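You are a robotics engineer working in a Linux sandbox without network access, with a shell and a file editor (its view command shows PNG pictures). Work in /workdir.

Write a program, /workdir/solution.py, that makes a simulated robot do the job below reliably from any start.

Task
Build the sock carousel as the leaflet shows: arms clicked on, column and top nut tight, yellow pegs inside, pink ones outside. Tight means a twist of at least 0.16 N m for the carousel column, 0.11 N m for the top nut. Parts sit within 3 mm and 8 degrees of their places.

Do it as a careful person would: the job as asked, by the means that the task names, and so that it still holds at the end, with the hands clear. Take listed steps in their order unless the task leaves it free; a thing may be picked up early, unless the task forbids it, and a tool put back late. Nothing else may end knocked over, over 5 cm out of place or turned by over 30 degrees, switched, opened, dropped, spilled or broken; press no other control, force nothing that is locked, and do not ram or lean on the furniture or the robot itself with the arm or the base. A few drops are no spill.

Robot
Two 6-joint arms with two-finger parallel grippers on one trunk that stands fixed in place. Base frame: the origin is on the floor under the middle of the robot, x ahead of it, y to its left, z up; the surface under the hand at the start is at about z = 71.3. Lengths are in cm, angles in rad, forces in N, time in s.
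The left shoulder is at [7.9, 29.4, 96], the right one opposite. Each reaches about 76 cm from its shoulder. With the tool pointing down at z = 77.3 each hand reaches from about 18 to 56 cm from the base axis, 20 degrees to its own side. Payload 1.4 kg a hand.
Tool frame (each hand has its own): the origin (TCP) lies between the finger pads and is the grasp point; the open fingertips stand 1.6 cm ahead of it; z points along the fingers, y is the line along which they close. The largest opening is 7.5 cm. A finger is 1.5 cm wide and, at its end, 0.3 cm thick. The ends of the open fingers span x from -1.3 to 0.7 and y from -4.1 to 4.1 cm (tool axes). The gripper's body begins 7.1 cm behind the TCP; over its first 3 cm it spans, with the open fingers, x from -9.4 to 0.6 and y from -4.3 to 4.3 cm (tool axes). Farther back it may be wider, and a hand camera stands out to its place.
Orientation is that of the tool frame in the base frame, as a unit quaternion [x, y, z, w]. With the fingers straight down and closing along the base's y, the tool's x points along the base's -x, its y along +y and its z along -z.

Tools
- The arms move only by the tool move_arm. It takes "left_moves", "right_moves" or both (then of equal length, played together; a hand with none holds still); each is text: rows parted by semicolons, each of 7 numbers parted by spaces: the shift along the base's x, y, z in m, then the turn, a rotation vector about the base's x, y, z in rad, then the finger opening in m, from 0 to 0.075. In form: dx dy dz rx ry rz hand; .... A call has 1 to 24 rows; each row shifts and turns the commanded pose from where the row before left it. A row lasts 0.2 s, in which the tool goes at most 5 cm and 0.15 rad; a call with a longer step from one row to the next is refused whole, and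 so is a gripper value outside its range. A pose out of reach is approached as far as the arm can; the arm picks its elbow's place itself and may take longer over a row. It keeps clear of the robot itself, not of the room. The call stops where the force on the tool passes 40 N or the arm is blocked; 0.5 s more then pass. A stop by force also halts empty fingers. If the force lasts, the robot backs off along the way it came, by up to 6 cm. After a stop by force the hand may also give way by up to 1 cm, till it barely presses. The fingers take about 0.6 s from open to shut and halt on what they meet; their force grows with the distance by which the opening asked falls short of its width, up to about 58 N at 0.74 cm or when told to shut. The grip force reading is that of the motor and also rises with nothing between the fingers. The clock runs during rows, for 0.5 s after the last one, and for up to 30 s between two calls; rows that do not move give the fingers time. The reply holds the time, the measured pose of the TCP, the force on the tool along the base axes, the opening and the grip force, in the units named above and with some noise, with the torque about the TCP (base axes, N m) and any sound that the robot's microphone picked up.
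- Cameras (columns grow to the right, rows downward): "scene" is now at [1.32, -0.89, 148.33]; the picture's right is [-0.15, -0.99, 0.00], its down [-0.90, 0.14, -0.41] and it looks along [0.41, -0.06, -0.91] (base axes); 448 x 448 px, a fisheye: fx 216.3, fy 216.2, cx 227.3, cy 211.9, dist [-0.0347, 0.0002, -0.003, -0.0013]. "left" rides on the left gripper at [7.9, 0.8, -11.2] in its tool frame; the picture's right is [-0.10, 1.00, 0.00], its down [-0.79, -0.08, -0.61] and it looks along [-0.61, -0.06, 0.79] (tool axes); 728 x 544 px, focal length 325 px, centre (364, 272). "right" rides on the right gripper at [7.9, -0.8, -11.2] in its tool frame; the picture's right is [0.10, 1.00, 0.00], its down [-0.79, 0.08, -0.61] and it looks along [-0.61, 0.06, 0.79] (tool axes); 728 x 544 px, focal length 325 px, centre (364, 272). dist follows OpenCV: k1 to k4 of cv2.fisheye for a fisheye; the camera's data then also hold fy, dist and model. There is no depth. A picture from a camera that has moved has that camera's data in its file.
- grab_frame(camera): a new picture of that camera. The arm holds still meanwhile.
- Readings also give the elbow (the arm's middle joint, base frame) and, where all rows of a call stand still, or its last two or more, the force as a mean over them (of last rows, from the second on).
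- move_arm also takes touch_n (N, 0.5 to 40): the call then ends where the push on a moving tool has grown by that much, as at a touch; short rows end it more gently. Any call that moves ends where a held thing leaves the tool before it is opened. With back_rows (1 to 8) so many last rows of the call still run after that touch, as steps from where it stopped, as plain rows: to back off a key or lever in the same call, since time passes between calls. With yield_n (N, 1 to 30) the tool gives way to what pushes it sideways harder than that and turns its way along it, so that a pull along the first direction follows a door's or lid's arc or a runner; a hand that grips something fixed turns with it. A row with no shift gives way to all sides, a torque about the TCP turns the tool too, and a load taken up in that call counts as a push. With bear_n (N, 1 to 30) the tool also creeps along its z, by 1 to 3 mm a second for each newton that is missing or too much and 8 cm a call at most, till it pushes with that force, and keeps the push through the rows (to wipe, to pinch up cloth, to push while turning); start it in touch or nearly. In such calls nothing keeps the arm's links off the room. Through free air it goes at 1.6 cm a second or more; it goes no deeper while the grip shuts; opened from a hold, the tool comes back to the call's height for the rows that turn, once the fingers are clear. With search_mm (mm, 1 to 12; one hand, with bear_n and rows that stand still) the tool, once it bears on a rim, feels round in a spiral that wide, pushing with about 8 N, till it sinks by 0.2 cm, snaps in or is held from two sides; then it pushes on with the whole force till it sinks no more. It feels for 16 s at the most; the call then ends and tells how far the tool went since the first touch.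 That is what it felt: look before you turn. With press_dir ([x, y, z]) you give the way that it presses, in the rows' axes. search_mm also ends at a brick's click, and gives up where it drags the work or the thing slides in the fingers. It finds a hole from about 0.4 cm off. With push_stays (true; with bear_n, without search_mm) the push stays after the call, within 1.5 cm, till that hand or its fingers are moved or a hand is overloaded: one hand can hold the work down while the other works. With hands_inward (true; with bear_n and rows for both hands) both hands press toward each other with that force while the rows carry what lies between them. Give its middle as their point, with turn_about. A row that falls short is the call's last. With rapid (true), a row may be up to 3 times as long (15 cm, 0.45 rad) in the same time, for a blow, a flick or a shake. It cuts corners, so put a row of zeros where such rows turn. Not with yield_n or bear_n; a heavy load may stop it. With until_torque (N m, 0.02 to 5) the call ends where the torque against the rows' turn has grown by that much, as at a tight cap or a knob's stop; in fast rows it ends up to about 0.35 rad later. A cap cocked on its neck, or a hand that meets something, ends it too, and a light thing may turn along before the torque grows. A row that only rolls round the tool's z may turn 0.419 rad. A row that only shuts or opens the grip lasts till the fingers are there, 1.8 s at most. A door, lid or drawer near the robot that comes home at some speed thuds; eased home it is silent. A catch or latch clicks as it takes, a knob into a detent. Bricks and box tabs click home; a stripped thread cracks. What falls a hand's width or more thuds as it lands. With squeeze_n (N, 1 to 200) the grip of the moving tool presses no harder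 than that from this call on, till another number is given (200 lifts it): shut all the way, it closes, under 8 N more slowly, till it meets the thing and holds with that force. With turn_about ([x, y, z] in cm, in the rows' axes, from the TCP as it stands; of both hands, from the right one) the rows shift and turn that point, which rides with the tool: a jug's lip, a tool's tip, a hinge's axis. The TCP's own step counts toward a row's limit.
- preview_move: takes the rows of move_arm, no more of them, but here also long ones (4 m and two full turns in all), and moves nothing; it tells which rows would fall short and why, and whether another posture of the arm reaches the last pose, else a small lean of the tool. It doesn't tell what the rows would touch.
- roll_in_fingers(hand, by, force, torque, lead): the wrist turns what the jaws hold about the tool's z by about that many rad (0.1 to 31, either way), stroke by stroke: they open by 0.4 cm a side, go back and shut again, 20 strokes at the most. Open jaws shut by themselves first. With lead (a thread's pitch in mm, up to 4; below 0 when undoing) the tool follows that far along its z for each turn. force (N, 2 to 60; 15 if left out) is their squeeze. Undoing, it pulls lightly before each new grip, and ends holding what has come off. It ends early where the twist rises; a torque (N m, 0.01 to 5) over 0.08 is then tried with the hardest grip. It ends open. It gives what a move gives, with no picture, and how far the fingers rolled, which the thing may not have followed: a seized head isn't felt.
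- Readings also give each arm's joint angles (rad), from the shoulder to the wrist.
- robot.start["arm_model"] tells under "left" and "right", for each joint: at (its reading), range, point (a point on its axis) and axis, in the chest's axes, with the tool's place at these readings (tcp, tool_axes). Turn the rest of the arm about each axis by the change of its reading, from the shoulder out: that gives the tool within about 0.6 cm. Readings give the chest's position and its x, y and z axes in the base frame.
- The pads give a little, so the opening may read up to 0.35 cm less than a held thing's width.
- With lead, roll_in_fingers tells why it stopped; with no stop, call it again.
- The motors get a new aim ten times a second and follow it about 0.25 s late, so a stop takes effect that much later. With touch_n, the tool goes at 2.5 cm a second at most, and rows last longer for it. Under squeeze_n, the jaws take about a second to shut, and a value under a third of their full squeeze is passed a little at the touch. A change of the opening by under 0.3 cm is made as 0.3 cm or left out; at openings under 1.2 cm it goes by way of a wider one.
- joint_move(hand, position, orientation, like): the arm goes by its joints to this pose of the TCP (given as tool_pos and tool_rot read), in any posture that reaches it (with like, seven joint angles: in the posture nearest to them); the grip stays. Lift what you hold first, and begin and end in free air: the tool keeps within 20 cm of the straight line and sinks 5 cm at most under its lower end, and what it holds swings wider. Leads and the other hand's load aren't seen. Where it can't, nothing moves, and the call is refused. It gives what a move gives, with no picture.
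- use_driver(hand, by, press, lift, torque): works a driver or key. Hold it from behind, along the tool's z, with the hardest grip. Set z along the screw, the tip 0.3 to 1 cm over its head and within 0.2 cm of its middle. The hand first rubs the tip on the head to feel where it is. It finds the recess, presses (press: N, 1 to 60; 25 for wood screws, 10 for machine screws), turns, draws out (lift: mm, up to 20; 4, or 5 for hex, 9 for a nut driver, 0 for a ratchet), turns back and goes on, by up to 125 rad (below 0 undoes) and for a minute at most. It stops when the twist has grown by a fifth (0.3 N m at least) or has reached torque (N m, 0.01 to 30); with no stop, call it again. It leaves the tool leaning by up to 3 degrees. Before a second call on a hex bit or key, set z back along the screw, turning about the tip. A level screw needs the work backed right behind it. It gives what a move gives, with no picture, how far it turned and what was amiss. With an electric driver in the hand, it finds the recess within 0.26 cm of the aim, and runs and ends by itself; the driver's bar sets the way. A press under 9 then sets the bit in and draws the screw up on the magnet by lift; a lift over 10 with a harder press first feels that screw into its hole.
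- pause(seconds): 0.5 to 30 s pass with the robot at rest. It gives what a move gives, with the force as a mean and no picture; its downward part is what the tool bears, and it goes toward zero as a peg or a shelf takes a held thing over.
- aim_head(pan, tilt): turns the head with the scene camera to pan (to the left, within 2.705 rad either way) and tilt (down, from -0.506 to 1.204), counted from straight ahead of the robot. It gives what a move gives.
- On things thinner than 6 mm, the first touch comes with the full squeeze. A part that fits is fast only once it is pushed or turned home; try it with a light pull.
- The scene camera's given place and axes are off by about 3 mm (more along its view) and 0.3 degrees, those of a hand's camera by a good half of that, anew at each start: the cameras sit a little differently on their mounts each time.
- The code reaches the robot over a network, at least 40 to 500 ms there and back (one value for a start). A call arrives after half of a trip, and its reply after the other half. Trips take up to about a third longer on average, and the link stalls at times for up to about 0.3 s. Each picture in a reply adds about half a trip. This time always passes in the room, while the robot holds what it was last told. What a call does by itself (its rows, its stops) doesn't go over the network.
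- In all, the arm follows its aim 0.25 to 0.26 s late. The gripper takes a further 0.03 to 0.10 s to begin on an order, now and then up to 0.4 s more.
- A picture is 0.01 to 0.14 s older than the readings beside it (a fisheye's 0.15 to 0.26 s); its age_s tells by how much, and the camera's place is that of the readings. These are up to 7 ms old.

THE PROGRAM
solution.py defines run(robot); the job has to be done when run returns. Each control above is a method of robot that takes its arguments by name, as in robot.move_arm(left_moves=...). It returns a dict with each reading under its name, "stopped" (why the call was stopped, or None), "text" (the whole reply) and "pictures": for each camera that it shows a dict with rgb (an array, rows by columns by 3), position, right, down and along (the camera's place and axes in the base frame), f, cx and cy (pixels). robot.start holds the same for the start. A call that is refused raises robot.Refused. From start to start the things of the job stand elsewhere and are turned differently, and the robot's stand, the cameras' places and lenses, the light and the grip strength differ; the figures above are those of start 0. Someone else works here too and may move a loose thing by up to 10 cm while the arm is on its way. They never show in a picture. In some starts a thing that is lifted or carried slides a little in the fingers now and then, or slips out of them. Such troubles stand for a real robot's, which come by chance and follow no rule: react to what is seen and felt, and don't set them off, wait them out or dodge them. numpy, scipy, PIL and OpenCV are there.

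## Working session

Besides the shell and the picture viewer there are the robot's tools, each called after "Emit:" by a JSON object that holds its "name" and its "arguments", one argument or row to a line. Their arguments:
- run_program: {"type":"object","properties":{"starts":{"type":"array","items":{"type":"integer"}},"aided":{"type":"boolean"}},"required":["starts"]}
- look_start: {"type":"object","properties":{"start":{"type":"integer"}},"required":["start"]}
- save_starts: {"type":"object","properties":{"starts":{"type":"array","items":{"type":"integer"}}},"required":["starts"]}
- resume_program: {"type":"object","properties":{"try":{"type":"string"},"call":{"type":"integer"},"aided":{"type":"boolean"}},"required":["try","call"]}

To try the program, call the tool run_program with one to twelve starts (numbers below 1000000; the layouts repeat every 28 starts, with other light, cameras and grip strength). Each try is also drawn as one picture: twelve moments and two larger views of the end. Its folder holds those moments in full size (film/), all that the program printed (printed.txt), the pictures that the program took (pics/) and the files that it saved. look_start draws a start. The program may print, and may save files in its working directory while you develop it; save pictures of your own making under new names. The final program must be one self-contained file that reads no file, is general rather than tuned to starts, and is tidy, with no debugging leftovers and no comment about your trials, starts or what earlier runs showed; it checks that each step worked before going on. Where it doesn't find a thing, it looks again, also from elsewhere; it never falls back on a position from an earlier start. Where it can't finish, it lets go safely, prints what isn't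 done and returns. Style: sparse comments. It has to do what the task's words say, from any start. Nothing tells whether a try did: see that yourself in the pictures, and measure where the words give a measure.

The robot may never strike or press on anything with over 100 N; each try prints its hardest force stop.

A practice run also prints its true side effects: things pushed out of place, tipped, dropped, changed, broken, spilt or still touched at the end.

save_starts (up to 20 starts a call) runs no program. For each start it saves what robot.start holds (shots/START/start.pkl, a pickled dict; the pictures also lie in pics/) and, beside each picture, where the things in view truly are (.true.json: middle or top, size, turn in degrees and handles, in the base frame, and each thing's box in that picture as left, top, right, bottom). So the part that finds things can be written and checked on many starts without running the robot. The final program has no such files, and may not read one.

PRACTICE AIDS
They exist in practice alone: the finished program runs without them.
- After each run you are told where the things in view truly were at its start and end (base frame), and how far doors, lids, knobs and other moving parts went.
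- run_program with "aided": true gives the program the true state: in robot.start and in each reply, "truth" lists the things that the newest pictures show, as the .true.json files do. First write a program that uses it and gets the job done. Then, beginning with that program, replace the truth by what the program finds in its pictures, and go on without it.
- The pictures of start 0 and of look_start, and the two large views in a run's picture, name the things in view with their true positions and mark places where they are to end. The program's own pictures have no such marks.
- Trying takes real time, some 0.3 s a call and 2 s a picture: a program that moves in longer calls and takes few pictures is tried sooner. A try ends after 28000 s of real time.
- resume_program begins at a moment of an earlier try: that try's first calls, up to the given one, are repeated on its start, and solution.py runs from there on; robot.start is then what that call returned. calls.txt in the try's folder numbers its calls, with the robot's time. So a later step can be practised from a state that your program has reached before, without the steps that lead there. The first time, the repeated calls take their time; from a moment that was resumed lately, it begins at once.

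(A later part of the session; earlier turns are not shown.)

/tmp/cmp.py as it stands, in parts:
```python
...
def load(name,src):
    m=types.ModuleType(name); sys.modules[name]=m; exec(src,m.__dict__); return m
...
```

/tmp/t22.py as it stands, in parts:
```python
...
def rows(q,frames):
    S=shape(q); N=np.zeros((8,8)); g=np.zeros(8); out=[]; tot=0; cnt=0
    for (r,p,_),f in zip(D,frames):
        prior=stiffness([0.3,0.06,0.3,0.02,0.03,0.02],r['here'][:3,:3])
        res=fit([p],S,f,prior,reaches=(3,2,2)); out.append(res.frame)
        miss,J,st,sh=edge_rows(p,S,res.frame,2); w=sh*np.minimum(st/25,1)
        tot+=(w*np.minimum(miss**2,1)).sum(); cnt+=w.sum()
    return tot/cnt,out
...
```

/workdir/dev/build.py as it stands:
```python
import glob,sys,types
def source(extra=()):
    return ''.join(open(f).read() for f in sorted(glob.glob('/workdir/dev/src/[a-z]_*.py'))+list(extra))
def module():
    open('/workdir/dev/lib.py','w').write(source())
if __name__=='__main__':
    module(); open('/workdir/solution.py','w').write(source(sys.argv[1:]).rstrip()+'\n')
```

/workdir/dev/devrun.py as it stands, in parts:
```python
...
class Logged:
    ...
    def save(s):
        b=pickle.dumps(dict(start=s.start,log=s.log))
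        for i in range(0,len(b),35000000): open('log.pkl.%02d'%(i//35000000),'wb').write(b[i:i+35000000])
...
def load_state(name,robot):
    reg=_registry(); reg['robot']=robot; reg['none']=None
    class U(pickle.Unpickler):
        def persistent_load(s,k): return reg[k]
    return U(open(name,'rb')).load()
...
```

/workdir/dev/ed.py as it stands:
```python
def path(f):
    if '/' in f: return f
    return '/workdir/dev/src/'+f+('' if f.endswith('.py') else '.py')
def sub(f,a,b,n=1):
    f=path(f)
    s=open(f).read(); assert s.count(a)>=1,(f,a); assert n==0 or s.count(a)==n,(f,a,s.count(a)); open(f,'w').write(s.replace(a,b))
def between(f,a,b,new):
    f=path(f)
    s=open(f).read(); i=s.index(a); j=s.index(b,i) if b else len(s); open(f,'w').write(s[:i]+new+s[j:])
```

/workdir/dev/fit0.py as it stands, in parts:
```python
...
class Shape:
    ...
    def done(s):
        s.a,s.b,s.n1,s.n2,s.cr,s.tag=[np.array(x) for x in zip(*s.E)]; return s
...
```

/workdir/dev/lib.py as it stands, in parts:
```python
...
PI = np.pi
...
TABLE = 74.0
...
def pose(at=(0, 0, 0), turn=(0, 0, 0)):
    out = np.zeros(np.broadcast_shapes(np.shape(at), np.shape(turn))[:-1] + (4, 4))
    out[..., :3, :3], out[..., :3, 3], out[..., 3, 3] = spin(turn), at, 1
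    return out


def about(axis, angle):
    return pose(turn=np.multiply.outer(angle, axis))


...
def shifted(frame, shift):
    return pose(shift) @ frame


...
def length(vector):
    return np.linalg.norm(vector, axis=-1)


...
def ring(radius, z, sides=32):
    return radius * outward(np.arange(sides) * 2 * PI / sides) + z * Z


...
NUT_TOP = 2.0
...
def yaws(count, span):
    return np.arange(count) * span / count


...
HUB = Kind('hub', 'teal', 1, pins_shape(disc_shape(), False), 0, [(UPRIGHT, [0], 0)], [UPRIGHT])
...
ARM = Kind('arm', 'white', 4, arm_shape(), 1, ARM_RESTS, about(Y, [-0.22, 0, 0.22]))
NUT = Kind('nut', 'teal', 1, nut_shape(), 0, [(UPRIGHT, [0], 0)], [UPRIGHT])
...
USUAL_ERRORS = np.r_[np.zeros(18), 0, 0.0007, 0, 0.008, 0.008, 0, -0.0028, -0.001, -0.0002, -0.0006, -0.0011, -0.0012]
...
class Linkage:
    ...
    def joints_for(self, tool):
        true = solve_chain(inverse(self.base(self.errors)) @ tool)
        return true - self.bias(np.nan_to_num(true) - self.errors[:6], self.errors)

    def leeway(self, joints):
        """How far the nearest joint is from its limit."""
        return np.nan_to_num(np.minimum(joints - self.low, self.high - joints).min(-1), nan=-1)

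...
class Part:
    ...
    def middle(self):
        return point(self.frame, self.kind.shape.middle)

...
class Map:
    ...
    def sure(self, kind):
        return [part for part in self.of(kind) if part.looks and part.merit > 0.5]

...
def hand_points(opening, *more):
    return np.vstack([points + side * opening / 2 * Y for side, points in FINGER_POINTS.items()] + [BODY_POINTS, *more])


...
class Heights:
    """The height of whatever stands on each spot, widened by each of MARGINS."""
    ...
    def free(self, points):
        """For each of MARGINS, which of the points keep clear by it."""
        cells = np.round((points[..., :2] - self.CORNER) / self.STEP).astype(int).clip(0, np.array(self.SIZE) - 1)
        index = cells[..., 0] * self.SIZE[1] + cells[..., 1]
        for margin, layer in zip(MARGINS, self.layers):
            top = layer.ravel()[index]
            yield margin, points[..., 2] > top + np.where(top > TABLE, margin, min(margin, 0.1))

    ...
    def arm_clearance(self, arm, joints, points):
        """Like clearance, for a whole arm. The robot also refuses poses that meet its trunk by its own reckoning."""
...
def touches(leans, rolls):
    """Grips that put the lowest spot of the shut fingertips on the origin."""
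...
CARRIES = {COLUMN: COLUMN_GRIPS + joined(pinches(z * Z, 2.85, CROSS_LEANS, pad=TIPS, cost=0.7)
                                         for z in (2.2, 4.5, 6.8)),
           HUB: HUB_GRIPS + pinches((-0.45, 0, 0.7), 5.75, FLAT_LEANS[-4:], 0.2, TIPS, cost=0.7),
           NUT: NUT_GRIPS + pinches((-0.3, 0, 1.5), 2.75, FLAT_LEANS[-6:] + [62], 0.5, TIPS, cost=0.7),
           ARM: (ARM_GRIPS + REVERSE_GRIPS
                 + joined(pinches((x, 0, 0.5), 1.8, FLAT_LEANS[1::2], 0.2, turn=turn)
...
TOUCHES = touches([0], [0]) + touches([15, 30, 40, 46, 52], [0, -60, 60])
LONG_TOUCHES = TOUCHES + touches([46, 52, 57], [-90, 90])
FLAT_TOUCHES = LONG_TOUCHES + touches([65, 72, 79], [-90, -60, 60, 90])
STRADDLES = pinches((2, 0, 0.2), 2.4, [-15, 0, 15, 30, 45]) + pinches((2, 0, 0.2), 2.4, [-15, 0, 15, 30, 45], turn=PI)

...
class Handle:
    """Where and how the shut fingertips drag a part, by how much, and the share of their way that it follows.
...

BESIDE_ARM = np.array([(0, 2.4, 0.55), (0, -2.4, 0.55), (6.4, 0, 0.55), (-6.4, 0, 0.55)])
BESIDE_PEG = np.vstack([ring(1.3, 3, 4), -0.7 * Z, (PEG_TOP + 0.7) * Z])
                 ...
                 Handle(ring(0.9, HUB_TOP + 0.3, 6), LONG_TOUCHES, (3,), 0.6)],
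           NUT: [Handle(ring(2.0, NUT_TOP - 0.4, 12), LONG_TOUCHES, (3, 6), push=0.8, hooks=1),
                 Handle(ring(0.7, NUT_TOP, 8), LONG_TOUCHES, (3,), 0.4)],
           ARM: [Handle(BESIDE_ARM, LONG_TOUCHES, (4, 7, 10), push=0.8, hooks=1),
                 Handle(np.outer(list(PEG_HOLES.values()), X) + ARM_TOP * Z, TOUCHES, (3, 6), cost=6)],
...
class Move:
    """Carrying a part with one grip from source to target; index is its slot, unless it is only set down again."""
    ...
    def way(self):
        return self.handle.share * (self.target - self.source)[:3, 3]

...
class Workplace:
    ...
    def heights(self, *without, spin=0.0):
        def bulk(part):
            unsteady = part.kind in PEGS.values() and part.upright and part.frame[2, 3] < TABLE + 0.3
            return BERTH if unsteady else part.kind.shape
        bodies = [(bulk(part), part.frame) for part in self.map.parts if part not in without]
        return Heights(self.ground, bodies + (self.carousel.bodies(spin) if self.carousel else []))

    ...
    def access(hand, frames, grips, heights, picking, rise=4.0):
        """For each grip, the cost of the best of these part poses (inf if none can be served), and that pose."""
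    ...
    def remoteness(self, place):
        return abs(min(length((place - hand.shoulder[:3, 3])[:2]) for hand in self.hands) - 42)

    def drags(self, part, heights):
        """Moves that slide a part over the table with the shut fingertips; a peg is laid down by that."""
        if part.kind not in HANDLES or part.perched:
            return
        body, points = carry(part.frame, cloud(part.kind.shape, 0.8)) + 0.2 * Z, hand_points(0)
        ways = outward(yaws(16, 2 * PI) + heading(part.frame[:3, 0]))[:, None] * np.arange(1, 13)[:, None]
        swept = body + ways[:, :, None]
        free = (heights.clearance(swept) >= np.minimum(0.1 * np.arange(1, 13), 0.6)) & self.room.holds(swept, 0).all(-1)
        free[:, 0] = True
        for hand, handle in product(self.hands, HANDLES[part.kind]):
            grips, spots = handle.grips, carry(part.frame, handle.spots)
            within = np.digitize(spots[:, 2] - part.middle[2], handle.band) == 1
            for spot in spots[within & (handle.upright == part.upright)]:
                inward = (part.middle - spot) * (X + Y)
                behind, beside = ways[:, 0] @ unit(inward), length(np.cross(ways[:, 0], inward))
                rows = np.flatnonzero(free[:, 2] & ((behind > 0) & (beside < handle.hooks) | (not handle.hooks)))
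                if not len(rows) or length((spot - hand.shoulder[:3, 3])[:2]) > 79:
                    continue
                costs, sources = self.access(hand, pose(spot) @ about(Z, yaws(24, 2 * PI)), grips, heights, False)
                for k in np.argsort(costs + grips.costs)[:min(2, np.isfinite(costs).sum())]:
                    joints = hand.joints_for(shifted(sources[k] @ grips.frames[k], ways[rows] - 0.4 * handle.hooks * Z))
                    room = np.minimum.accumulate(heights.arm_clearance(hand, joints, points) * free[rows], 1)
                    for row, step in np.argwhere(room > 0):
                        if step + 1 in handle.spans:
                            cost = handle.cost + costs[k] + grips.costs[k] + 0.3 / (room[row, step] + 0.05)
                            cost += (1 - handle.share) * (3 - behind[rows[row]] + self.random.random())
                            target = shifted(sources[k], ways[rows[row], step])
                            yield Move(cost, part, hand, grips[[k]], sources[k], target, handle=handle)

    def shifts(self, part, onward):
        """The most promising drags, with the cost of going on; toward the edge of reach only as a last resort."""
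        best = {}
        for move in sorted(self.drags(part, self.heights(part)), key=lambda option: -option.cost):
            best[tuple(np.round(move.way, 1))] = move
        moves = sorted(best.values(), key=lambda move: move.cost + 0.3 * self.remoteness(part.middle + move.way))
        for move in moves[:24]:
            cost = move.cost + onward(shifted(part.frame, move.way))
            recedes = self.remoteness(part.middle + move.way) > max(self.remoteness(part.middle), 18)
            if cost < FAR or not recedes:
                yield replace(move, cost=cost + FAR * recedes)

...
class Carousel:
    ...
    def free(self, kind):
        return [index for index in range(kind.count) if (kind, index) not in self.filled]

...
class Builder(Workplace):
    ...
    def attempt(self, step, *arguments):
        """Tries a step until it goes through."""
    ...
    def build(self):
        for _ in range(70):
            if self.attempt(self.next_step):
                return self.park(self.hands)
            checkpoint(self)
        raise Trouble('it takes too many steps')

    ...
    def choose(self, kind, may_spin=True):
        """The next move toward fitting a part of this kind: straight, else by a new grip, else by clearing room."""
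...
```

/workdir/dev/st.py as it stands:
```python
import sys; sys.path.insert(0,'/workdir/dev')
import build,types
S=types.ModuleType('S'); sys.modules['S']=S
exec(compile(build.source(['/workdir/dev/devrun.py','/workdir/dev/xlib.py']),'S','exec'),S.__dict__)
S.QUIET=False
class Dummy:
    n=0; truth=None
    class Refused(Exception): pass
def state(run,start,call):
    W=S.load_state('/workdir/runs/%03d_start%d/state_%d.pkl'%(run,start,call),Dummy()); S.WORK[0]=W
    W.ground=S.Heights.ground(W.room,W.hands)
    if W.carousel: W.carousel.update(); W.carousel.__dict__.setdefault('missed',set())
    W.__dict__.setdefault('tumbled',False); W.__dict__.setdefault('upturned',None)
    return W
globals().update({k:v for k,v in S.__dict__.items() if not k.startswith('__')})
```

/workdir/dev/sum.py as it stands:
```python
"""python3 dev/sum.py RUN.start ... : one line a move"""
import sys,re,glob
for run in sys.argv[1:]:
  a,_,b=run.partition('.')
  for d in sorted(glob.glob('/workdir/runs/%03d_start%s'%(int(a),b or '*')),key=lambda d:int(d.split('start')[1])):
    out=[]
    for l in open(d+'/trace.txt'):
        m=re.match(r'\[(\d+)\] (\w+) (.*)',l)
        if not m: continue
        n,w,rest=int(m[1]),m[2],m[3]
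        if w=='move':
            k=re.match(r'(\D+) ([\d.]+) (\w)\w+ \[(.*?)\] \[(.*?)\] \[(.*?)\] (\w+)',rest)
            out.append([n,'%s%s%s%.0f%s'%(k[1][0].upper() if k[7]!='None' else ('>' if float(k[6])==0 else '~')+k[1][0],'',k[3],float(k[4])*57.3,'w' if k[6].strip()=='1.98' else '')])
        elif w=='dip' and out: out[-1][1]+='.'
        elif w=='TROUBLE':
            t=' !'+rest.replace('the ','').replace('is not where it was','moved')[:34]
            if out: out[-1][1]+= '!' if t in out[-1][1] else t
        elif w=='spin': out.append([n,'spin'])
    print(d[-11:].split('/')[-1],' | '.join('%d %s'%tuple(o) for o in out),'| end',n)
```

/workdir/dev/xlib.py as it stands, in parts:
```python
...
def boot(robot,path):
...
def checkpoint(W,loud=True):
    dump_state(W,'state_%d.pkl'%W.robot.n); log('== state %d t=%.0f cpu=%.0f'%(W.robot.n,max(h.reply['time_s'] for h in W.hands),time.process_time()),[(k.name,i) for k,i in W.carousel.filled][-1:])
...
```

```bash
cd /workdir && cat dev/src/f_hand.py
```

```text
# ---------------------------------------------------------------- moving a hand

FRICTION = np.array([0.0075, 0.019, 0.011, 0.0095, 0.0125, 0.0125])
STIFFNESS = np.array([70, 70, 60, 10, 10, 10])
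PLAY = np.array([0.003, 0.003, 0.002, 0.002, 0.003, 0.003])
SCATTER = np.array([0.0018, 0.004, 0.0035, 0.003, 0.002, 0.0015])
SHOULDER = np.eye(6)[1]
JOINT_SETS = np.array(list(np.ndindex((2,) * 6)))[1:]


def jacobian(joints):
    """How each joint moves the tool, in cm and rad."""
    frames = chain(joints)
    axes = np.stack([frame[..., :3, :3] @ axis for frame, axis in zip(frames, AXES)], -2)
    arms = np.stack([frames[-1][..., :3, 3] - frame[..., :3, 3] for frame in frames[:-1]], -2)
    return np.swapaxes(np.concatenate([np.cross(axes, arms), axes], -1), -1, -2)


def bend(joints, force):
    """The lead with which the soft joints make the tool press with this force."""
    return np.asarray(force) / 100 @ jacobian(joints)[..., :3, :] / STIFFNESS


@dataclass
class Load:
    """A part in the fingers; seat is its pose in the tool frame, taken is that pose as of the pick or the last slip."""
    kind: Kind
    seat: np.ndarray
    taken: np.ndarray
    width: float
    move: Move

    @property
    def points(self):
        return carry(self.seat, cloud(self.kind.shape, 0.8))


class Hand(Linkage):
    """One arm in motion. Its joints stop short of their aim, so the aim runs ahead by a lead for each direction."""

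    def __init__(self, robot, name):
        super().__init__(name, robot.start)
        self.robot, self.told, self.anchored, self.heard = robot, WIDE, False, ''
        self.reading, self.gears = np.zeros(6), np.zeros(6)
        self.load, self.last_held, self.failures = None, np.full(3, -100.0), []
        self.note(robot.start)
        self.aim = self.reading
        self.leads = self.usual_leads = np.array([-FRICTION, FRICTION])

    def note(self, reply):
        self.reply = reply
        self.heard += str(reply.get('heard') or '')
        self.read(self.from_reading(reply[self.name + '_joint angles']), read_pose(reply, self.name))
        self.width = reply[self.name + '_gripper_width']
        self.force = np.array(reply.get(self.name + '_mean force', reply[self.name + '_wrist_force']))
        self.torque = np.array(reply[self.name + '_torque'])
        if self.load:
            self.last_held = self.here[:3, 3]

    def read(self, joints, tool):
        """Joins the rounded readings of the joints and of the tool, and follows the play in the gears."""
        scale = np.array([1 / 0.006] * 3 + [1 / 0.0006] * 3)
        rows = np.vstack([jacobian(joints) * scale[:, None], np.eye(6) / 0.0006])
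        joints = joints + np.linalg.lstsq(rows, np.r_[gap(tool, self.read_tool(joints)) * scale, np.zeros(6)], None)[0]
        self.gears, self.reading = (self.gears + (joints - self.reading) / PLAY).clip(-1, 1), joints

    @property
    def joints(self):
        return self.reading + self.errors[24:] * self.gears

    @property
    def here(self):
        return self.tool(self.joints)

    def look(self):
        shot = self.robot.grab_frame(camera=self.name)['pictures'][self.name]
        self.read(self.reading, camera_pose(shot) @ inverse(self.mount))
        return self.develop(shot)

    def develop(self, shot):
        camera = self.here @ self.lens()
        grey = shot['rgb'][470:530, 280:460].reshape(-1, 3).mean(0)
        picture = Picture(shot['rgb'], camera, shot['f'], (shot['cx'] - 0.5, shot['cy'] - 0.5), grey)
        picture.view = View(self, self.reading, self.gears, camera)
        picture.cover_hand(self.here, self.width)
        return picture

    def send(self, aims, opening=None, **options):
        """Plays the aims as rows; tells whether all of them ran."""
        if np.isnan(aims).any():
            raise Trouble('the %s hand does not reach so far' % self.name)
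        self.told = self.told if opening is None else min(opening, WIDE)
        while len(aims):
            stops = np.vstack([self.aim, aims])
            tools = self.read_tool(stops)
            steps = gap(tools[1:], tools[:-1]) / (3 if options.get('rapid') else 1)
            counts = np.maximum(length(steps[:, :3]) / 4.5, length(steps[:, 3:]) / 0.14).astype(int) + 2
            aims = np.vstack([np.linspace(a, b, count)[1:] for a, b, count in zip(stops, stops[1:], counts)])
            batch, aims = np.vstack([self.aim, aims[:24]]), aims[24:]
            tools = self.read_tool(batch)
            rows = gap(tools[1:], tools[:-1]) * [0.01, 0.01, 0.01, 1, 1, 1]
            text = '; '.join(' '.join('%.6f' % value for value in (*row, self.told / 100)) for row in rows)
            self.aim = batch[-1]
            self.note(self.robot.move_arm(**{self.name + '_moves': text}, **options))
            if self.reply['stopped']:
                self.aim, self.anchored = self.reading, False
                return False
            if 'out of reach' in self.reply['text']:
                self.anchor()
        return True

    def lead_along(self, path, slack=0.0015):
        aims, aim, at = [], self.joints + (self.aim - self.joints).clip(*self.leads), self.joints
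        for stop in path:
            moves = np.abs(stop - at) > slack
            aim = np.where(moves, stop + np.where(stop > at, self.leads[1], self.leads[0]), aim)
            at = np.where(moves, stop, at)
            aims.append(aim)
        return np.array(aims)

    def follow(self, path, push=0.0, opening=None, way=-Z, **options):
        """Takes the tool along a path of joints, pressing along way with push; the fingers move first."""
        aims = np.clip(self.lead_along(path) + bend(path, push * way), self.low, self.high)
        if opening is not None and abs(min(opening, WIDE) - self.told) > 0.05:
            aims = np.vstack([self.aim, aims])
        return self.send(aims, opening, **options)

    def paced(self, start, end, pace):
        tools = self.read_tool(np.linspace(start, end, 9))
        steps = gap(tools[1:], tools[:-1])
        count = 8 * max(length(steps[:, :3]).max() / pace, length(steps[:, 3:]).max() / (0.03 * pace + 0.005))
        return np.linspace(start, end, int(count) + 2)[1:]

    def swing(self, *stops, pace=4.0, **options):
        stops = [self.joints, *stops]
        return self.follow(np.vstack([self.paced(a, b, pace) for a, b in zip(stops, stops[1:])]), **options)

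    def line(self, target, pace):
        """Joints that take the tool straight toward target, as far as the arm reaches."""
        start = self.tool(self.joints)
        step = gap(target, start)
        count = int(max(length(step[:3]) / pace, length(step[3:]) / 0.12)) + 1
        path = self.joints_for(nudge(start, np.outer(np.arange(count + 1) / count, step)))
        path = path[np.cumprod(self.leeway(path) > -0.02) > 0]
        return path[1:] if len(path) > 1 else self.joints[None]

    def slide(self, target, pace=1.5, **options):
        return self.follow(self.line(target, pace), **options)

    def lift(self, height, pace=1.5):
        """Straight up as far as the arm reaches, and the rest by the shoulder."""
        path = self.line(shifted(self.here, height * Z), pace)
        rest = (height + (self.here - self.tool(path[-1]))[2, 3]) / self.slopes(UPRIGHT)[2, 1]
        self.follow(np.vstack([path, self.paced(path[-1], path[-1] + rest * SHOULDER, pace)]))

    def stay(self, rows, opening=None, **options):
        return self.send(np.tile(self.aim, (rows, 1)), opening, **options)

    def relax(self):
        """Takes the strain off the joints, so that nothing springs when the fingers open."""
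        self.send(np.tile(self.joints + self.leads.mean(0), (2, 1)))

    def limited(self, joints):
        return joints.clip(self.low + FRICTION, self.high - FRICTION)

    def step_to(self, goal, least=0.0015):
        """A short step in free air, from which the leads are learnt. No aim stays where its joint is about to slip."""
        start, goal = self.joints, self.limited(goal)
        aims = self.lead_along(np.vstack([self.paced(start, goal, 0.8), goal, goal]), least)
        rest = goal + (aims[-1] - goal).clip(*(self.leads + np.outer([0.4, -0.4], FRICTION)))
        if not self.send(np.vstack([aims, rest]).clip(self.low, self.high)):
            raise Trouble('the %s hand has met something' % self.name)
        if 'out of reach' not in self.reply['text']:
            sent, moved = (np.outer([-1, 1], end - start) > least for end in (goal, self.joints))
            leads = self.leads + 0.6 * (goal - self.joints).clip(-0.01, 0.01) * sent
            self.leads = leads.clip(np.outer([-1.4, 0.6], FRICTION) - 0.007, np.outer([-0.6, 1.4], FRICTION) + 0.007)
            self.usual_leads = self.usual_leads + 0.12 * (self.leads - self.usual_leads) * (sent & moved)

    def settle(self, target, within=0.1, tries=4):
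        goal = self.line(target, 2.0)[-1]
        for _ in range(tries):
            miss = gap(self.tool(goal), self.here)
            if length(miss[:3]) + 4 * length(miss[3:]) > within + 0.02:
                self.step_to(goal)

    def slopes(self, tip):
        """How each joint moves a frame that rides on the tool."""
        return lever(self.here[:3, :3] @ tip[:3, 3]) @ both(self.base(self.errors)[:3, :3]) @ jacobian(self.joints)

    def miss(self, tip, rim, hover, weights):
        """How far tip is from hovering over rim so that the shoulder alone lowers it in, weighted along rim's axes."""
        way = self.slopes(tip)[:3, 1] / self.slopes(tip)[2, 1]
        weight = weights @ both(rim[:3, :3]).T
        weight[:, 2] -= weight[:, :2] @ way[:2] * bool(hover)
        return weight @ gap(shifted(rim, hover * way), self.here @ tip), weight @ self.slopes(tip)

    def trim(self, *aim, tries=4):
        """Takes out the miss with those joints that do it most exactly."""
        for _ in range(tries):
            miss, slopes = self.miss(*aim)
            if length(miss) < 0.8:
                break
            steps = self.limited(self.joints + np.linalg.pinv(slopes * JOINT_SETS[:, None]) @ miss) - self.joints
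            left = ((steps @ slopes.T - miss) ** 2).sum(1) + JOINT_SETS @ (length(slopes.T) * SCATTER) ** 2
            self.step_to(self.joints + steps[left.argmin()], 1e-4)

    def dip(self, tip, depth):
        """Lowers tip by the shoulder alone."""
        self.follow(self.joints - np.outer([0.5, 1, 1], depth / self.slopes(tip)[2, 1] * SHOULDER))

    def land(self, target):
        """Lowers the tool step by step until the load bears on something; gives its height over target."""
        for height in np.arange((self.here - target)[2, 3] - 0.3, -1.3, -0.3):
            before = self.here
            self.slide(shifted(target, height * Z))
            trace('   land', height, (self.here - target)[2, 3], self.force)
            if (before - self.here)[2, 3] < 0.12 and (self.here - target)[2, 3] > height + 0.35 * (height > 0.1):
                break
        self.relax()
        return (self.here - target)[2, 3]

    def points(self):
        return hand_points(self.width, self.load.points) if self.load else hand_points(self.width)

    def holds(self):
        return bool(self.load) and -0.5 < self.width - self.load.width < 0.35

    def check_load(self):
        if not self.holds():
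            raise Trouble('the %s is not held properly' % self.load.kind.name)

    def anchor(self):
        """Makes the aim known again after the robot has moved it by itself."""
        tool = self.read_tool(self.reading)
        self.aim, self.anchored = self.reading, False
        with suppress(self.robot.Refused):
            self.note(self.robot.joint_move(hand=self.name, position=list(tool[:3, 3]),
                                            orientation=list(Rotation.from_matrix(tool[:3, :3]).as_quat()),
                                            like=list(self.to_reading(self.aim))))
            self.anchored = True
```

```bash
cd /workdir && sed -n 92,176p dev/src/b_shapes.py; grep -n -B1 -A14 "^FINGERS\|def finger" dev/src/c_vision.py | head -50; python3 - <<'EOF'
import json,glob,numpy as np
for s in range(32):
    th={}
    for f in glob.glob('shots/%d/pics/*.true.json'%s):
        j=json.load(open(f))
        j=j if isinstance(j,list) else j.get('things',j)
        for t in j:
            p=t.get('middle') or t.get('top')
            th[(t['name'],tuple(np.round(p,1)))]=p
    r=sorted(((min(np.hypot(p[0]-6,p[1]-30),np.hypot(p[0]-6,p[1]+30)),n[0].split()[-1]) for n,p in th.items() if any(w in n[0] for w in('arm','nut','hub','column',' peg','foot')) and 'block' not in n[0]),reverse=True)
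    print(s,len(r),' '.join('%s %.1f'%(n,d) for d,n in r[:4] if d>66))
EOF
```

```text
def column_shape():
    return (Shape().solid(ring(1.7, 0), ring(1.7, 0.5), ring(1.31, 0.9))
            .solid(ring(1.31, 0.9), ring(1.3, 7.87))
            .solid(ring(1.6, 7.87), ring(1.6, COLLAR_TOP))
            .solid(ring(0.5, COLLAR_TOP, 16), ring(0.5, SPINDLE_TOP - 0.2, 16), ring(0.33, SPINDLE_TOP, 16))
            .solid(ring(0.28, SPINDLE_TOP, 12), ring(0.28, COLUMN_TOP, 12)))


def pins_shape(shape, shown):
    for x, y, _ in ring(PIN_RADIUS, 0, 4):
        shape.solid(oblong(0.4, 0.4, HUB_TOP, x, y), oblong(0.4, 0.4, PIN_TOP - 0.1, x, y),
                    oblong(0.3, 0.3, PIN_TOP, x, y), creases=[1] * shown, outline=shown)
    return shape


def disc_shape():
    levels = ring(2.84, 0, 48), ring(2.9, 0.06, 48), ring(2.9, HUB_TOP - 0.06, 48), ring(2.84, HUB_TOP, 48)
    return Shape().solid(*levels).hole(ring(0.53, HUB_TOP, 16)).hole(ring(0.53, 0, 16), -Z)


def arm_shape():
    shape = Shape().solid(oblong(ARM_END, 0.9, 0), oblong(ARM_END, 0.9, ARM_TOP), creases=[1], outline=False)
    shape.hole(oblong(0.43, 0.43, ARM_TOP, PIN_HOLE))
    for x in PEG_HOLES.values():
        shape.hole(oblong(0.66, 0.46, ARM_TOP, x))
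    return shape


def nut_shape():
    return (Shape().solid(ring(2.56, 0, 48), ring(2.6, 0.04, 48), ring(2.6, 0.37, 48), ring(2.56, 0.41, 48))
            .solid(ring(1.5, 0.41), ring(1.5, NUT_TOP - 0.2), ring(1.32, NUT_TOP)))


def rounded_box(half, radius, z):
    """The level outlines of a box with rounded edges whose middle is at height z."""
    polar, around = np.radians(np.mgrid[15:180:30, 15:360:30])
    ball = np.sin(polar)[..., None] * outward(around) - np.cos(polar)[..., None] * Z
    return radius * ball + np.sign(ball) * np.subtract(half, radius) + z * Z


def peg_shape():
    return (Shape().solid(oblong(0.26, 0.37, 0), oblong(0.59, 0.38, 0.66), oblong(0.59, 0.38, PEG_NECK + 0.02))
            .solid(*rounded_box((1.0, 0.7, 0.65), 0.21, (PEG_NECK + PEG_TOP) / 2)))


@dataclass(eq=False)
class Kind:
    """fold: its symmetry about z. rests: the ways it lies on a table, each with the yaws to try and a handicap.
    perches: rough tilts in which it may lie on, or lean against, something else."""
    name: str
    colour: str
    count: int
    shape: Shape
    fold: int
    rests: list
    perches: np.ndarray = ()

    def __post_init__(self):
        self.shape.colour = self.colour

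    def on_edge(self, frame):
        return self is ARM and abs(frame[2, 1]) > 0.9

    def like(self, frame, model):
        """The same pose, turned by the part's symmetry to lie nearest to model."""
        if self.on_edge(frame):
            return max(frame @ HALF_TURNS, key=lambda option: (option * model)[:3, :3].sum())
        local = frame[:3, :3].T @ model[:3, :3]
        angle = np.arctan2(local[1, 0] - local[0, 1], local[0, 0] + local[1, 1])
        return frame @ about(Z, angle - wrap(angle, 2 * PI / self.fold) if self.fold else angle)


def yaws(count, span):
    return np.arange(count) * span / count


UPRIGHT = np.eye(4)
HALF_TURNS = pose(ARM_TOP / 2 * Z, PI * np.array([0 * X, X, Y, Z])) @ pose(-ARM_TOP / 2 * Z)
PEG_RESTS = [(UPRIGHT, yaws(12, PI), 0), (about(X, PI / 2 - 0.07), yaws(24, 2 * PI), 0.04),
             (about(Y, PI / 2 - 0.115), yaws(24, 2 * PI), 0.06)]
PEG_PERCHES = [about(axis, tilt) for axis in (X, Y) for tilt in (0.4, 0.8, 1.15, 1.5, 1.9)]
FOOT = Kind('foot', 'teal', 1, foot_shape(), 0, [(UPRIGHT, [0], 0)])
COLUMN = Kind('column', 'white', 1, column_shape(), 0,
              [(about(Y, PI / 2 + 0.01), yaws(36, 2 * PI), 0), (UPRIGHT, [0], 0)], about(Y, [1.33, 1.58, 1.83]))
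2-
3:def finger_shape(side):
4-    def level(back, front, thickness, z):
5-        return oblong((front - back) / 2, thickness / 2, z, (front + back) / 2, side * thickness / 2)
6-    return (Shape().solid(level(-2.2, 0.6, 0.6, 0), level(-0.7, 0.45, 0.3, 1.6))
7-            .solid(level(-4.0, 0.65, 1.3, -2), level(-2.2, 0.6, 0.6, 0))
8-            .solid(level(-6.3, 0.7, 2.6, -4), level(-4.0, 0.65, 1.3, -2))
9-            .solid(level(-10, 0.7, 2.6, -8), level(-10, 0.7, 2.6, -5.3), level(-6.3, 0.7, 2.6, -4)))
10-
11-
12:FINGERS = {side: finger_shape(side) for side in (-1, 1)}
13-PALM = Shape().solid(oblong(5.5, 5, -12, -4.8), oblong(5.5, 5, -5.7, -4.8))
14-
15-
16-def camera_pose(shot):
17-    frame = pose(shot['position'])
18-    u, _, v = np.linalg.svd(np.array([shot['right'], shot['down'], shot['along']]).T)
19-    frame[:3, :3] = u @ v
20-    return frame
21-
22-
23-def grow(mask, pixels):
24-    size = 2 * abs(int(pixels)) + 1
25-    kernel = cv2.getStructuringElement(cv2.MORPH_ELLIPSE, (size, size))
26-    return (cv2.dilate if pixels > 0 else cv2.erode)(mask.astype(np.uint8), kernel) > 0Traceback (most recent call last):
  File "<stdin>", line 9, in <module>
    return _wrapfunc(a, 'round', decimals=decimals, out=out)
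    return _wrapit(obj, method, *args, **kwds)
    result = getattr(arr, method)(*args, **kwds)
TypeError: unsupported operand type(s) for *: 'NoneType' and 'float'
```

```bash
cd /workdir && for r in 56.19 65.75 66.76 67.76 67.72 70.44 70.48; do python3 dev/sum.py $r | cut -c1-420; done
```

```text
056_start19 42 ~al10 | 65 ~al30 !left arm was stopped: stopped in r | 84 ~al10 | 108 Cl75...... | 270 Hl30. | 304 ~pl20 | 325 Al10.. !arm does not click !left arm was stopped: stopped in r | 365 ~al10 | 389 Al10. !arm does not click | 427 ~ar30 | 451 Al10. | 487 Al10. | 522 Al10. | 557 Ar46 !fingers do not get round arm | 568 Ar46 !arm is not held properly | 581 spin | 592 Ar40 !arm moved | 600 ~ar30 | 620 Al0. !arm 
065_start75 43 ~al30 | 66 ~pl10 | 85 ~al30 | 105 Cl68.. | 209 Hl40. | 243 Al20. | 269 Al10. | 307 Al20. | 336 Al10. | 365 ~yr50 | 389 >nr57 | 398 >nr52 | 407 Nr46... | 545 Yl20. | 574 Yr40. | 628 Yl50 !yellow peg moved  | 630 spin | 637 Yr30. | 686 Yl50. | 717 Pl10. | 752 Pl30. | 795 Pr30. | 846 spin | 857 Pr30. | end 915
066_start76 42 ~al10 | 64 Cr68.. | 180 Hl30. | 214 Al20. | 239 Al0. | 264 Al30. | 288 >ar57 !arm does not follow fingertips  | 302 >ar52 | 311 >ar52 !arm does not follow fingertips  | 318 >ar52 !arm does not follow fingertips  | 325 >ar52 !arm does not follow fingertips  | 334 >ar52 !arm does not follow fingertips  | 344 >ar57 !arm does not follow fingertips  | 354 >ar52 !arm does not follow fingertips  | 363 >ar52 !
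067_start76 44 ~al40 | 64 Cr60. | 173 Hl30. | 205 Al20. | 238 Al30. | 266 ~ar10 | 288 Al10. | 320 >ar57 | 331 ~yl50 | 354 >ar57 | 364 ~pl40w | 388 ~yl40w | 408 >al52 | 416 >al52 | 431 ~al46 | 450 Al10. | 475 Nr46.. | 603 Yl20. | 638 Yl10. | 667 Yl20. | 698 Yl10. | 728 Pl20. | 760 Pl0. | 790 Pl10. | 825 Pl0.. | end 904
067_start72 41 ~al10 | 63 ~pr40 | 90 ~cr-90 | 111 Cl60. | 209 Hr46. | 259 Al10. | 292 Al0. | 320 Al20. | 354 spin | 362 Ar40. | 396 >nr57 | 404 >nr57 | 412 Nr52... | 562 Yl20. | 588 Yl20. | 618 Yl10. | 662 Yr40. | 690 Pl10.. | 759 Pl10. | 795 Pr20. | 832 Pl50w.. | end 886
070_start44 43 ~pr40 | 64 ~al20 | 86 ~cr-90 | 107 Cl60.. | 224 Hr40. | 258 Al20. | 285 Al20. | 325 Al20. | 355 Ar40......... | 498 >nr57 | 505 >nr57 | 512 Nr52. | 635 Yl20. | 663 Yl20. | 689 Yl10. | 718 Yr40. | 750 Pl20. | 787 Pr20. | 817 spin | 827 Pr20. | 859 Pl50w.. | end 918
070_start48 43 ~al10 | 65 Cr68.. | 186 Hl30. | 213 Al20.. | 266 Al30. | 301 ~yl50 | 322 >ar57 | 333 ~pl40w | 356 ~yl40w | 378 >al52 | 386 Al40. | 416 ~ar30 | 435 Al0 !arm is not held properly  | 448 Al0. | 481 Nr46.. | 610 Yl20. | 644 Yl20. | 676 Yl10. | 721 Yl20. | 751 Pl20. | 796 Pl0. | 829 Pl0. | 859 Pl10. | end 898
```

```bash
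cd /workdir && cat > /tmp/q.py <<'EOF'
from st import *
W=state(81,104,322); h=W.hands[1]; h.errors=USUAL_ERRORS.copy()
H=Heights(np.full(Heights.SIZE,TABLE,np.float32))
rs=np.arange(66,79,0.1)
for z in (0.55,0.75,1.6):
  print('z',z)
  for lean in (40,46,52,57,62,67,72):
    row=[]
    for roll in (0,30,60,90,110):
        g=touches([lean],[roll])
        best=0
        for yaw in np.radians(np.arange(-20,21,5)):
            tools=pose(np.c_[6+rs,-30+0*rs,TABLE+z+0*rs])@about(Z,yaw)@g.frames[0]
            j=h.joints_for(tools); ok=(H.arm_clearance(h,j,hand_points(0))>0)&(h.leeway(j)>0.015)
            if ok.any(): best=max(best,rs[ok].max())
        row.append(best)
    print(' lean',lean,np.round(row,1))
for kind in (NUT,ARM,HUB):
    g=CARRIES[kind]; out=[]
    for k in range(len(g.widths)):
        best=0
        for yaw in (0,PI):
            tools=pose(np.c_[6+rs,-30+0*rs,TABLE+0*rs])@about(Z,yaw)@g.frames[k]
            j=h.joints_for(tools); ok=(H.arm_clearance(h,j,hand_points(g.widths[k]+1.8))>0)&(h.leeway(j)>0.015)
            if ok.any(): best=max(best,rs[ok].max())
        if best: out.append((round(np.degrees(g.leans[k])),round(best,1)))
    print(kind.name,[(int(a),float(b)) for a,b in out])
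EOF
dev/py /tmp/q.py
```

```text
z 0.55
 lean 40 [66.1 66.7 68.4 70.2 70.9]
 lean 46 [68.4 68.9 70.5 72.  72.6]
 lean 52 [70.5 71.  72.3 73.6  0. ]
 lean 57 [ 0.  72.5 73.6 74.7  0. ]
 lean 62 [ 0.   0.  74.7  0.   0. ]
 lean 67 [0 0 0 0 0]
 lean 72 [0 0 0 0 0]
z 0.75
 lean 40 [66.1 66.7 68.4 70.2 70.9]
 lean 46 [68.4 68.9 70.5 72.  72.7]
 lean 52 [70.5 71.  72.3 73.6  0. ]
 lean 57 [ 0.  72.5 73.6 74.7  0. ]
 lean 62 [ 0.   0.  74.8 75.6  0. ]
 lean 67 [0 0 0 0 0]
 lean 72 [0 0 0 0 0]
z 1.6
 lean 40 [66.  66.7 68.4 70.2 70.9]
 lean 46 [68.4 68.9 70.5 72.1 72.7]
 lean 52 [70.5 71.  72.4 73.7 74.2]
 lean 57 [72.1 72.5 73.7 74.8  0. ]
 lean 62 [ 0.   0.  74.9 75.7  0. ]
 lean 67 [ 0.   0.  75.8 76.3  0. ]
 lean 72 [0 0 0 0 0]
nut [(40, 66.0), (46, 68.2), (52, 70.2), (40, 66.5), (46, 68.8), (52, 70.8)]
arm [(40, 69.9), (46, 72.1), (52, 74.0), (52, 66.9), (46, 69.7), (46, 66.7), (46, 67.2), (46, 69.2), (46, 72.0), (40, 70.5), (46, 72.8), (52, 74.8), (40, 70.5), (46, 72.8), (52, 74.8)]
hub [(40, 66.0), (46, 68.2), (52, 70.2), (40, 66.7), (46, 68.9), (52, 71.0)]
```

```bash
cd /workdir && cat > /tmp/e.py <<'EOF'
from ed import *
sub('e_space',"""LONG_TOUCHES = TOUCHES + touches([46, 52, 57], [-90, 90])
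FLAT_TOUCHES = LONG_TOUCHES + touches([65, 72, 79], [-90, -60, 60, 90])
""","""LONG_TOUCHES = TOUCHES + touches([40, 46, 52, 57, 61, 65], [-90, 90])
FLAT_TOUCHES = LONG_TOUCHES + touches([67, 73, 79], [-90, -60, 60, 90])
""")
sub('e_space',"BESIDE_ARM = np.array([(0, 2.4, 0.55), (0, -2.4, 0.55), (6.4, 0, 0.55), (-6.4, 0, 0.55)])",
 "BESIDE_ARM = np.array([*product((-0.8, 0, 0.8), (-1.8, 1.8), [0.7]), (5.8, 0, 0.7), (-5.8, 0, 0.7)])")
sub('e_space',"Handle(ring(2.0, NUT_TOP - 0.4, 12), LONG_TOUCHES, (3, 6), push=0.8, hooks=1)","Handle(ring(2.1, NUT_TOP - 0.3, 16), LONG_TOUCHES, (2, 3, 4, 6), push=2, hooks=0.3)")
sub('e_space',"Handle(BESIDE_ARM, LONG_TOUCHES, (4, 7, 10), push=0.8, hooks=1)","Handle(BESIDE_ARM, LONG_TOUCHES, (2, 4, 7, 10), push=2, hooks=0.9)")
between('g_job',"                rows = np.flatnonzero(free[:, 2] &","    def shifts(self","""                rows = np.flatnonzero(free[:, 1] & ((behind > 0) & (beside < handle.hooks) | (not handle.hooks)))
                if not len(rows) or length((spot - hand.shoulder[:3, 3])[:2]) > 79:
                    continue
                costs, sources = self.access(hand, pose(spot) @ about(Z, yaws(24, 2 * PI)), grips, heights, False)
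                for k in np.argsort(costs + grips.costs)[:min(4, np.isfinite(costs).sum())]:
                    tool = sources[k] @ grips.frames[k]
                    joints = hand.joints_for(shifted(tool, ways[rows] - 0.2 * handle.hooks * Z))
                    room = np.minimum.accumulate(heights.arm_clearance(hand, joints, points) * free[rows], 1)
                    # the flank of a leaning finger is a wedge, and drives the part off its way
                    flank = np.cross(tool[:3, 2], ways[rows, 0])[:, 2] * bool(handle.hooks and part.upright)
                    for row, step in np.argwhere(room > 0):
                        if step + 1 in handle.spans:
                            cost = handle.cost + costs[k] + grips.costs[k] + 0.3 / (room[row, step] + 0.05)
                            cost += (1 - handle.share) * (3 - behind[rows[row]] + self.random.random())
                            target = shifted(sources[k], ways[rows[row], step])
                            yield Move(cost + 12 * flank[row] ** 2, part, hand, grips[[k]], sources[k], target,
                                       handle=handle)

""")
EOF
dev/py /tmp/e.py; cat > /tmp/q.py <<'EOF'
from st import *
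import time
for s,c,kind in ((103,373,NUT),(103,399,NUT),(104,322,ARM),(104,357,ARM)):
    W=state(81,s,c); part=W.map.sure(kind)[0]
    t=time.time(); ms=list(W.drags(part,W.heights(part)))
    print(s,c,part.middle.round(1),len(ms),round(time.time()-t,1))
    ms.sort(key=lambda m:m.cost+W.remoteness(part.middle+m.way))
    for m in ms[:6]:
        tool=m.source@m.grip.frames[0]
        print('  ',m.hand.name,round(m.cost,1),np.degrees(m.grip.leans).round(),m.hand.joints_for(tool).round(2),(m.source[:3,3]-part.middle).round(1),m.way.round(1),m.handle.share,round(W.remoteness(part.middle)-W.remoteness(part.middle+m.way),1))
    t=time.time(); m=W.choose(kind); print('  ->',m.part.kind.name,m.hand.name,round(m.cost,1),m.part.middle.round(1),m.handle and m.way.round(1),round(time.time()-t,1))
EOF
dev/py /tmp/q.py
```

```text
103 373 [73.5 -2.5 75. ] 6 0.5
   right 12.1 [65.] [ 0.22  1.55  0.61 -0.15 -0.51  1.34] [-0.5 -0.5  1. ] [ 0.1 -1.2  0. ] 0.4 0.4
   right 12.9 [65.] [ 0.22  1.55  0.61 -0.15 -0.51  1.34] [-0.5 -0.5  1. ] [-0.4 -1.1  0. ] 0.4 0.8
   right 13.5 [65.] [ 0.22  1.61  0.49 -0.09 -0.52  1.34] [ 0.  -0.7  1. ] [-0.4 -1.1  0. ] 0.4 0.8
   right 13.9 [65.] [ 0.22  1.61  0.49 -0.09 -0.52  1.34] [ 0.  -0.7  1. ] [ 0.1 -1.2  0. ] 0.4 0.4
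   right 16.1 [61.] [ 0.23  1.59  0.45  0.04 -0.49  1.31] [-0.5 -0.5  1. ] [-0.4 -1.1  0. ] 0.4 0.8
   right 15.7 [61.] [ 0.23  1.59  0.45  0.04 -0.49  1.31] [-0.5 -0.5  1. ] [ 0.1 -1.2  0. ] 0.4 0.4
[0] clearings 34.28 inf
  -> yellow peg right 7.0 [67.4 -5.  76.7] None 8.3
103 399 [73.5 -2.5 75. ] 345 1.0
   right 6.1 [57.] [ 0.36  1.47  0.67 -0.07  0.08  1.66] [1.9 0.9 0.7] [-1.8 -0.9  0. ] 1.0 2.0
   right 7.2 [57.] [ 0.36  1.47  0.67 -0.07  0.08  1.66] [1.9 0.9 0.7] [-2.7 -1.3  0. ] 1.0 3.0
   right 6.1 [57.] [ 0.35  1.46  0.69 -0.07  0.07  1.65] [2.1 0.1 0.7] [-2.  -0.1  0. ] 1.0 1.9
   right 7.3 [57.] [ 0.35  1.46  0.69 -0.07  0.07  1.65] [2.1 0.1 0.7] [-3.  -0.1  0. ] 1.0 2.8
   right 6.8 [61.] [ 0.29  1.44  0.79 -0.21 -0.21  1.49] [0.7 0.  1. ] [-1.1 -0.5  0. ] 0.4 1.2
   right 7.5 [57.] [ 0.38  1.45  0.7  -0.04 -0.34 -1.77] [1.4 1.6 0.7] [-1.3 -1.5  0. ] 1.0 1.8
[0] clearings 35.24 34.08
  -> nut right 65.0 [73.5 -2.5 75. ] [-1.8 -0.9  0. ] 4.4
104 322 [72.9 -1.8 74.5] 21 0.3
   right 4.5 [57.] [ 0.3   1.41  0.87 -0.09 -0.22  1.44] [-2.   0.   0.2] [1.8 0.8 0. ] 1.0 -2.0
   right 4.5 [57.] [ 0.28  1.42  0.85 -0.08 -0.23  1.44] [-1.6 -0.7  0.2] [1.8 0.8 0. ] 1.0 -2.0
   right 4.5 [57.] [ 0.27  1.42  0.84 -0.07 -0.24  1.43] [-1.3 -1.5  0.2] [1.8 0.8 0. ] 1.0 -2.0
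   right 5.1 [57.] [ 0.28  1.42  0.85 -0.08 -0.23  1.44] [-1.6 -0.7  0.2] [1.4 1.4 0. ] 1.0 -1.8
   right 5.1 [57.] [ 0.27  1.42  0.84 -0.07 -0.24  1.43] [-1.3 -1.5  0.2] [1.4 1.4 0. ] 1.0 -1.8
   right 5.0 [52.] [0.35 1.36 0.9  0.01 0.04 1.62] [-1.6 -0.7  0.2] [1.8 0.8 0. ] 1.0 -2.0
[0] clearings 31.78 41.79
  -> yellow peg left 7.5 [62.3  4.9 76.6] None 3.1
104 357 [72.3  0.1 74.5] 14 0.2
   right 5.0 [57.] [ 0.31  1.41  0.86 -0.09 -0.2   1.45] [-1.7 -0.7  0.2] [1.4 1.4 0. ] 1.0 -0.7
   right 5.2 [57.] [ 0.3   1.42  0.85 -0.09 -0.21  1.45] [-1.3 -1.4  0.2] [1.4 1.4 0. ] 1.0 -0.7
   right 4.5 [57.] [ 0.3   1.42  0.85 -0.09 -0.21  1.45] [-1.3 -1.4  0.2] [1.8 0.8 0. ] 1.0 -1.4
   right 4.7 [57.] [ 0.31  1.41  0.86 -0.09 -0.2   1.45] [-1.7 -0.7  0.2] [1.8 0.8 0. ] 1.0 -1.4
   right 4.8 [57.] [ 0.33  1.41  0.87 -0.1  -0.19  1.46] [-2.   0.   0.2] [1.8 0.8 0. ] 1.0 -1.4
   right 5.1 [52.] [0.37 1.36 0.88 0.02 0.06 1.63] [-1.3 -1.4  0.2] [1.8 0.8 0. ] 1.0 -1.4
[0] clearings 36.58 40.37
  -> yellow peg left 7.2 [62.3  4.9 76.7] None 3.3
```

```bash
cd /workdir && cat dev/go; grep -n "def run" -A42 dev/devrun.py; cat dev/xlib.py | head -40
```

```text
#!/bin/bash
# dev/go [RUN CALL [code]] : build solution.py that resumes from a saved state (or runs from the start)
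cd /workdir
if [ -n "$1" ]; then d=$(ls -d runs/$(printf %03d ${1%%.*})_start$( [[ $1 == *.* ]] && echo ${1##*.} || echo '*')); echo $d; boot="robot,W=boot(robot,'/workdir/$d/state_$2.pkl')"; else boot="robot=Logged(robot); W=WORK[0]=Builder(robot)"; fi
cat > /tmp/main.py <<EOT
def run(robot):
    $boot
    try:
        ${3:-W.build()}
    except Exception: traceback.print_exc(file=sys.stdout)
    robot.save()
EOT
python3 dev/build.py dev/devrun.py dev/xlib.py /tmp/x.py /tmp/main.py && python3 -c "import solution" && python3 -m pyflakes solution.py 2>/dev/null | head
def log(*a):
    if QUIET: print(*a,file=open('trace.txt','a'))
    else: print(*a)
QUIET=True
def tr(robot,*words): return [(x['centre'],x['yaw'],x['tilt'],x['foot_top_z'][0]) for w in words for x in true_things(robot,w) if 'thumb' not in x['name']]
def near(robot,word,p,r=4): return [(x['centre'],x['yaw'],x['tilt'],x['foot_top_z'][0]) for x in true_things(robot,word) if length(np.array(x['centre'])[:2]-p[:2])<r and x['centre'][2]>p[2]-5]
def trace(*a):
    W=WORK[0]
    log('[%d]'%W.robot.n if W else '',*['%.2f'%x if isinstance(x,float) else x for x in a])
def say(h,tag,word=None):
    r=h.reply; t=r['text']; extra=[l for l in t.split('\n') if not l.startswith(('left','right','time','chest','head'))]
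    print('[%d] %s t=%.0f'%(h.robot.n,tag,r['time_s']),h.here[:3,3],'lag',np.round((h.joints-h.aim)*100,1),'w %.2f F'%h.width,h.force,'T',h.torque,'|',' '.join(extra)[:200],near(h.robot,word,h.here[:3,3]) if word else '')
def boot(robot,path):
    import re
    robot=Logged(robot,int(re.findall(r'(\d+)\.pkl',path)[0])); W=load_state(path,robot); WORK[0]=W
    for h in W.hands:
        if not hasattr(h,'gears'): h.gears=np.tanh((h.aim-h.reading)/0.003); h.heard=''
    for v in W.map.views:
        if not hasattr(v,'gears'): v.gears=None if v.lag is None else np.tanh(v.lag/0.003); W.map.old=True
    if W.map.__dict__.pop('old',0): W.map.adjust()
    W.__dict__.setdefault('tumbled',False); W.__dict__.setdefault('upturned',None); W.doubt=0
    if W.carousel: W.carousel.__dict__.setdefault('lost',False); W.carousel.__dict__.setdefault('missed',set())
    for h in W.hands: h.__dict__.setdefault('failures',[]); h.__dict__.setdefault('last_held',np.full(3,-100.)); h.__dict__.setdefault('usual_leads',np.array([-FRICTION,FRICTION]))
    if W.carousel: W.carousel.__dict__.setdefault('skews',np.zeros(4)); W.carousel.__dict__.setdefault('unchecked',[]); W.carousel.update()
    if hasattr(W.room,'frame'):
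        L=pickle.load(open(path.rsplit('/',1)[0]+'/log.pkl','rb')); p=[e['r']['pictures']['scene'] for e in L['log'] if e['kw'].get('camera')=='scene'][0]
        W.room=W.map.room=Room(plan_view(dict(p,rgb=cv2.imdecode(p['rgb'],1)))); W.ground=Heights.ground(W.room,W.hands)
    W.ground=Heights.ground(W.room,W.hands)
    return robot,W
def checkpoint(W,loud=True):
    dump_state(W,'state_%d.pkl'%W.robot.n); log('== state %d t=%.0f cpu=%.0f'%(W.robot.n,max(h.reply['time_s'] for h in W.hands),time.process_time()),[(k.name,i) for k,i in W.carousel.filled][-1:])
def report(W,robot=None):
    for q in W.map.parts: print('  %-11s'%q.kind.name,q.middle,'%.0f'%(heading(q.frame[:3,0 if q.upright else 2])*57.3),q.upright,q.looks,'%.2f'%q.merit)
def overlay(p,items,box=(164,30,564,400),sc=2):
    x0,y0,x1,y1=box
    im=cv2.resize(np.uint8(p.rgb[y0:y1,x0:x1,::-1]),None,fx=sc,fy=sc,interpolation=cv2.INTER_CUBIC); im=np.uint8(255*(im/255.)**0.7)
    for shape,frame,col in items:
        eye=point(inverse(frame),p.eye); pts,_,_=shape.edges(eye,3*length(eye-shape.middle)/p.focal); pts=carry(frame,pts); pts=pts[p.shows(pts,shape)]
        for u in (p.project(pts)-[x0,y0]+0.5)*sc-0.5: cv2.circle(im,(int(u[0]*16),int(u[1]*16)),12,col,-1,cv2.LINE_AA,4)
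    return im
```

```bash
cd /workdir && cat > dev/multi <<'EOF'
#!/bin/bash
# dev/multi "code" RUN.start@CALL ... : like go, but picks the saved state that matches robot.start
cd /workdir; code=$1; shift
paths=$(for a in "$@"; do r=${a%%.*}; s=${a#*.}; printf "'/workdir/runs/%03d_start%s/state_%s.pkl'," $r ${s%@*} ${s#*@}; done)
cat > /tmp/main.py <<EOT
def until(W,done):
    for _ in range(40):
        if done(): return
        W.attempt(W.next_step); checkpoint(W)
def run(robot):
    def off(p):
        W=load_state(p,robot)
        return min(sum(length(np.array(h.reply[n+'_joint angles'])-robot.start[n+'_joint angles']) for n in ('left','right')) for h in W.hands)
    robot,W=boot(robot,min([$paths],key=off))
    try:
        $code
    except Exception: traceback.print_exc(file=sys.stdout)
    robot.save()
EOT
python3 dev/build.py dev/devrun.py dev/xlib.py /tmp/x.py /tmp/main.py && python3 -c "import solution"
EOF
chmod +x dev/multi; python3 dev/sum.py 81.100 | cut -c200-900; grep "== state" runs/081_start100/trace.txt | sed -n 10,18p
dev/multi "k=ARM if W.loose(ARM) else NUT; until(W,lambda: not W.loose(k) or W.map.sure(k) and W.remoteness(W.map.sure(k)[0].middle)<20)" 81.103@399 81.104@322
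```

```text
 Ar40 !arm moved  | 487 Al52 !arm moved  | 500 ~ar46 !arm moved  | 509 Al46 !fingers do not get round arm  | 526 spin | 533 Ar40 !fingers do not get round arm  | 548 Ar46 !fingers do not get round arm  | 561 Ar40 !fingers do not get round arm  | 574 spin | 585 spin | 593 >al46 | 601 Al30. | 633 >nr52 !nut does not follow fingertips  !no hand can take hold of nut  | 651 >nr57 | 658 >nr52 | 667 Nr52 !nut moved  | 675 ~nr52 !nut moved  | 682 Nr52 !nut moved  | 689 ~nr52 !nut moved  | 696 >nr52 | 703 ~nr52 !nut moved  | 711 ~nr52 !nut moved  | 718 ~nr52 !nut moved  | 725 ~nr52 | 745 Nl10. | 854 Yl20. | 889 Yl10. | 916 Yl10. !no hand can take hold of yellow pe | 970 >yr46 | 978 ~yr25w | 1002 >yr15
== state 478 t=796 cpu=49 [('arm', 3)]
== state 601 t=1030 cpu=69 [('arm', 3)]
== state 633 t=1076 cpu=72 [('arm', 1)]
== state 658 t=1136 cpu=82 [('arm', 1)]
== state 667 t=1155 cpu=84 [('arm', 1)]
== state 703 t=1209 cpu=93 [('arm', 1)]
== state 745 t=1268 cpu=100 [('arm', 1)]
== state 771 t=1309 cpu=102 [('nut', 0)]
== state 854 t=1500 cpu=104 [('nut', 0)]
```

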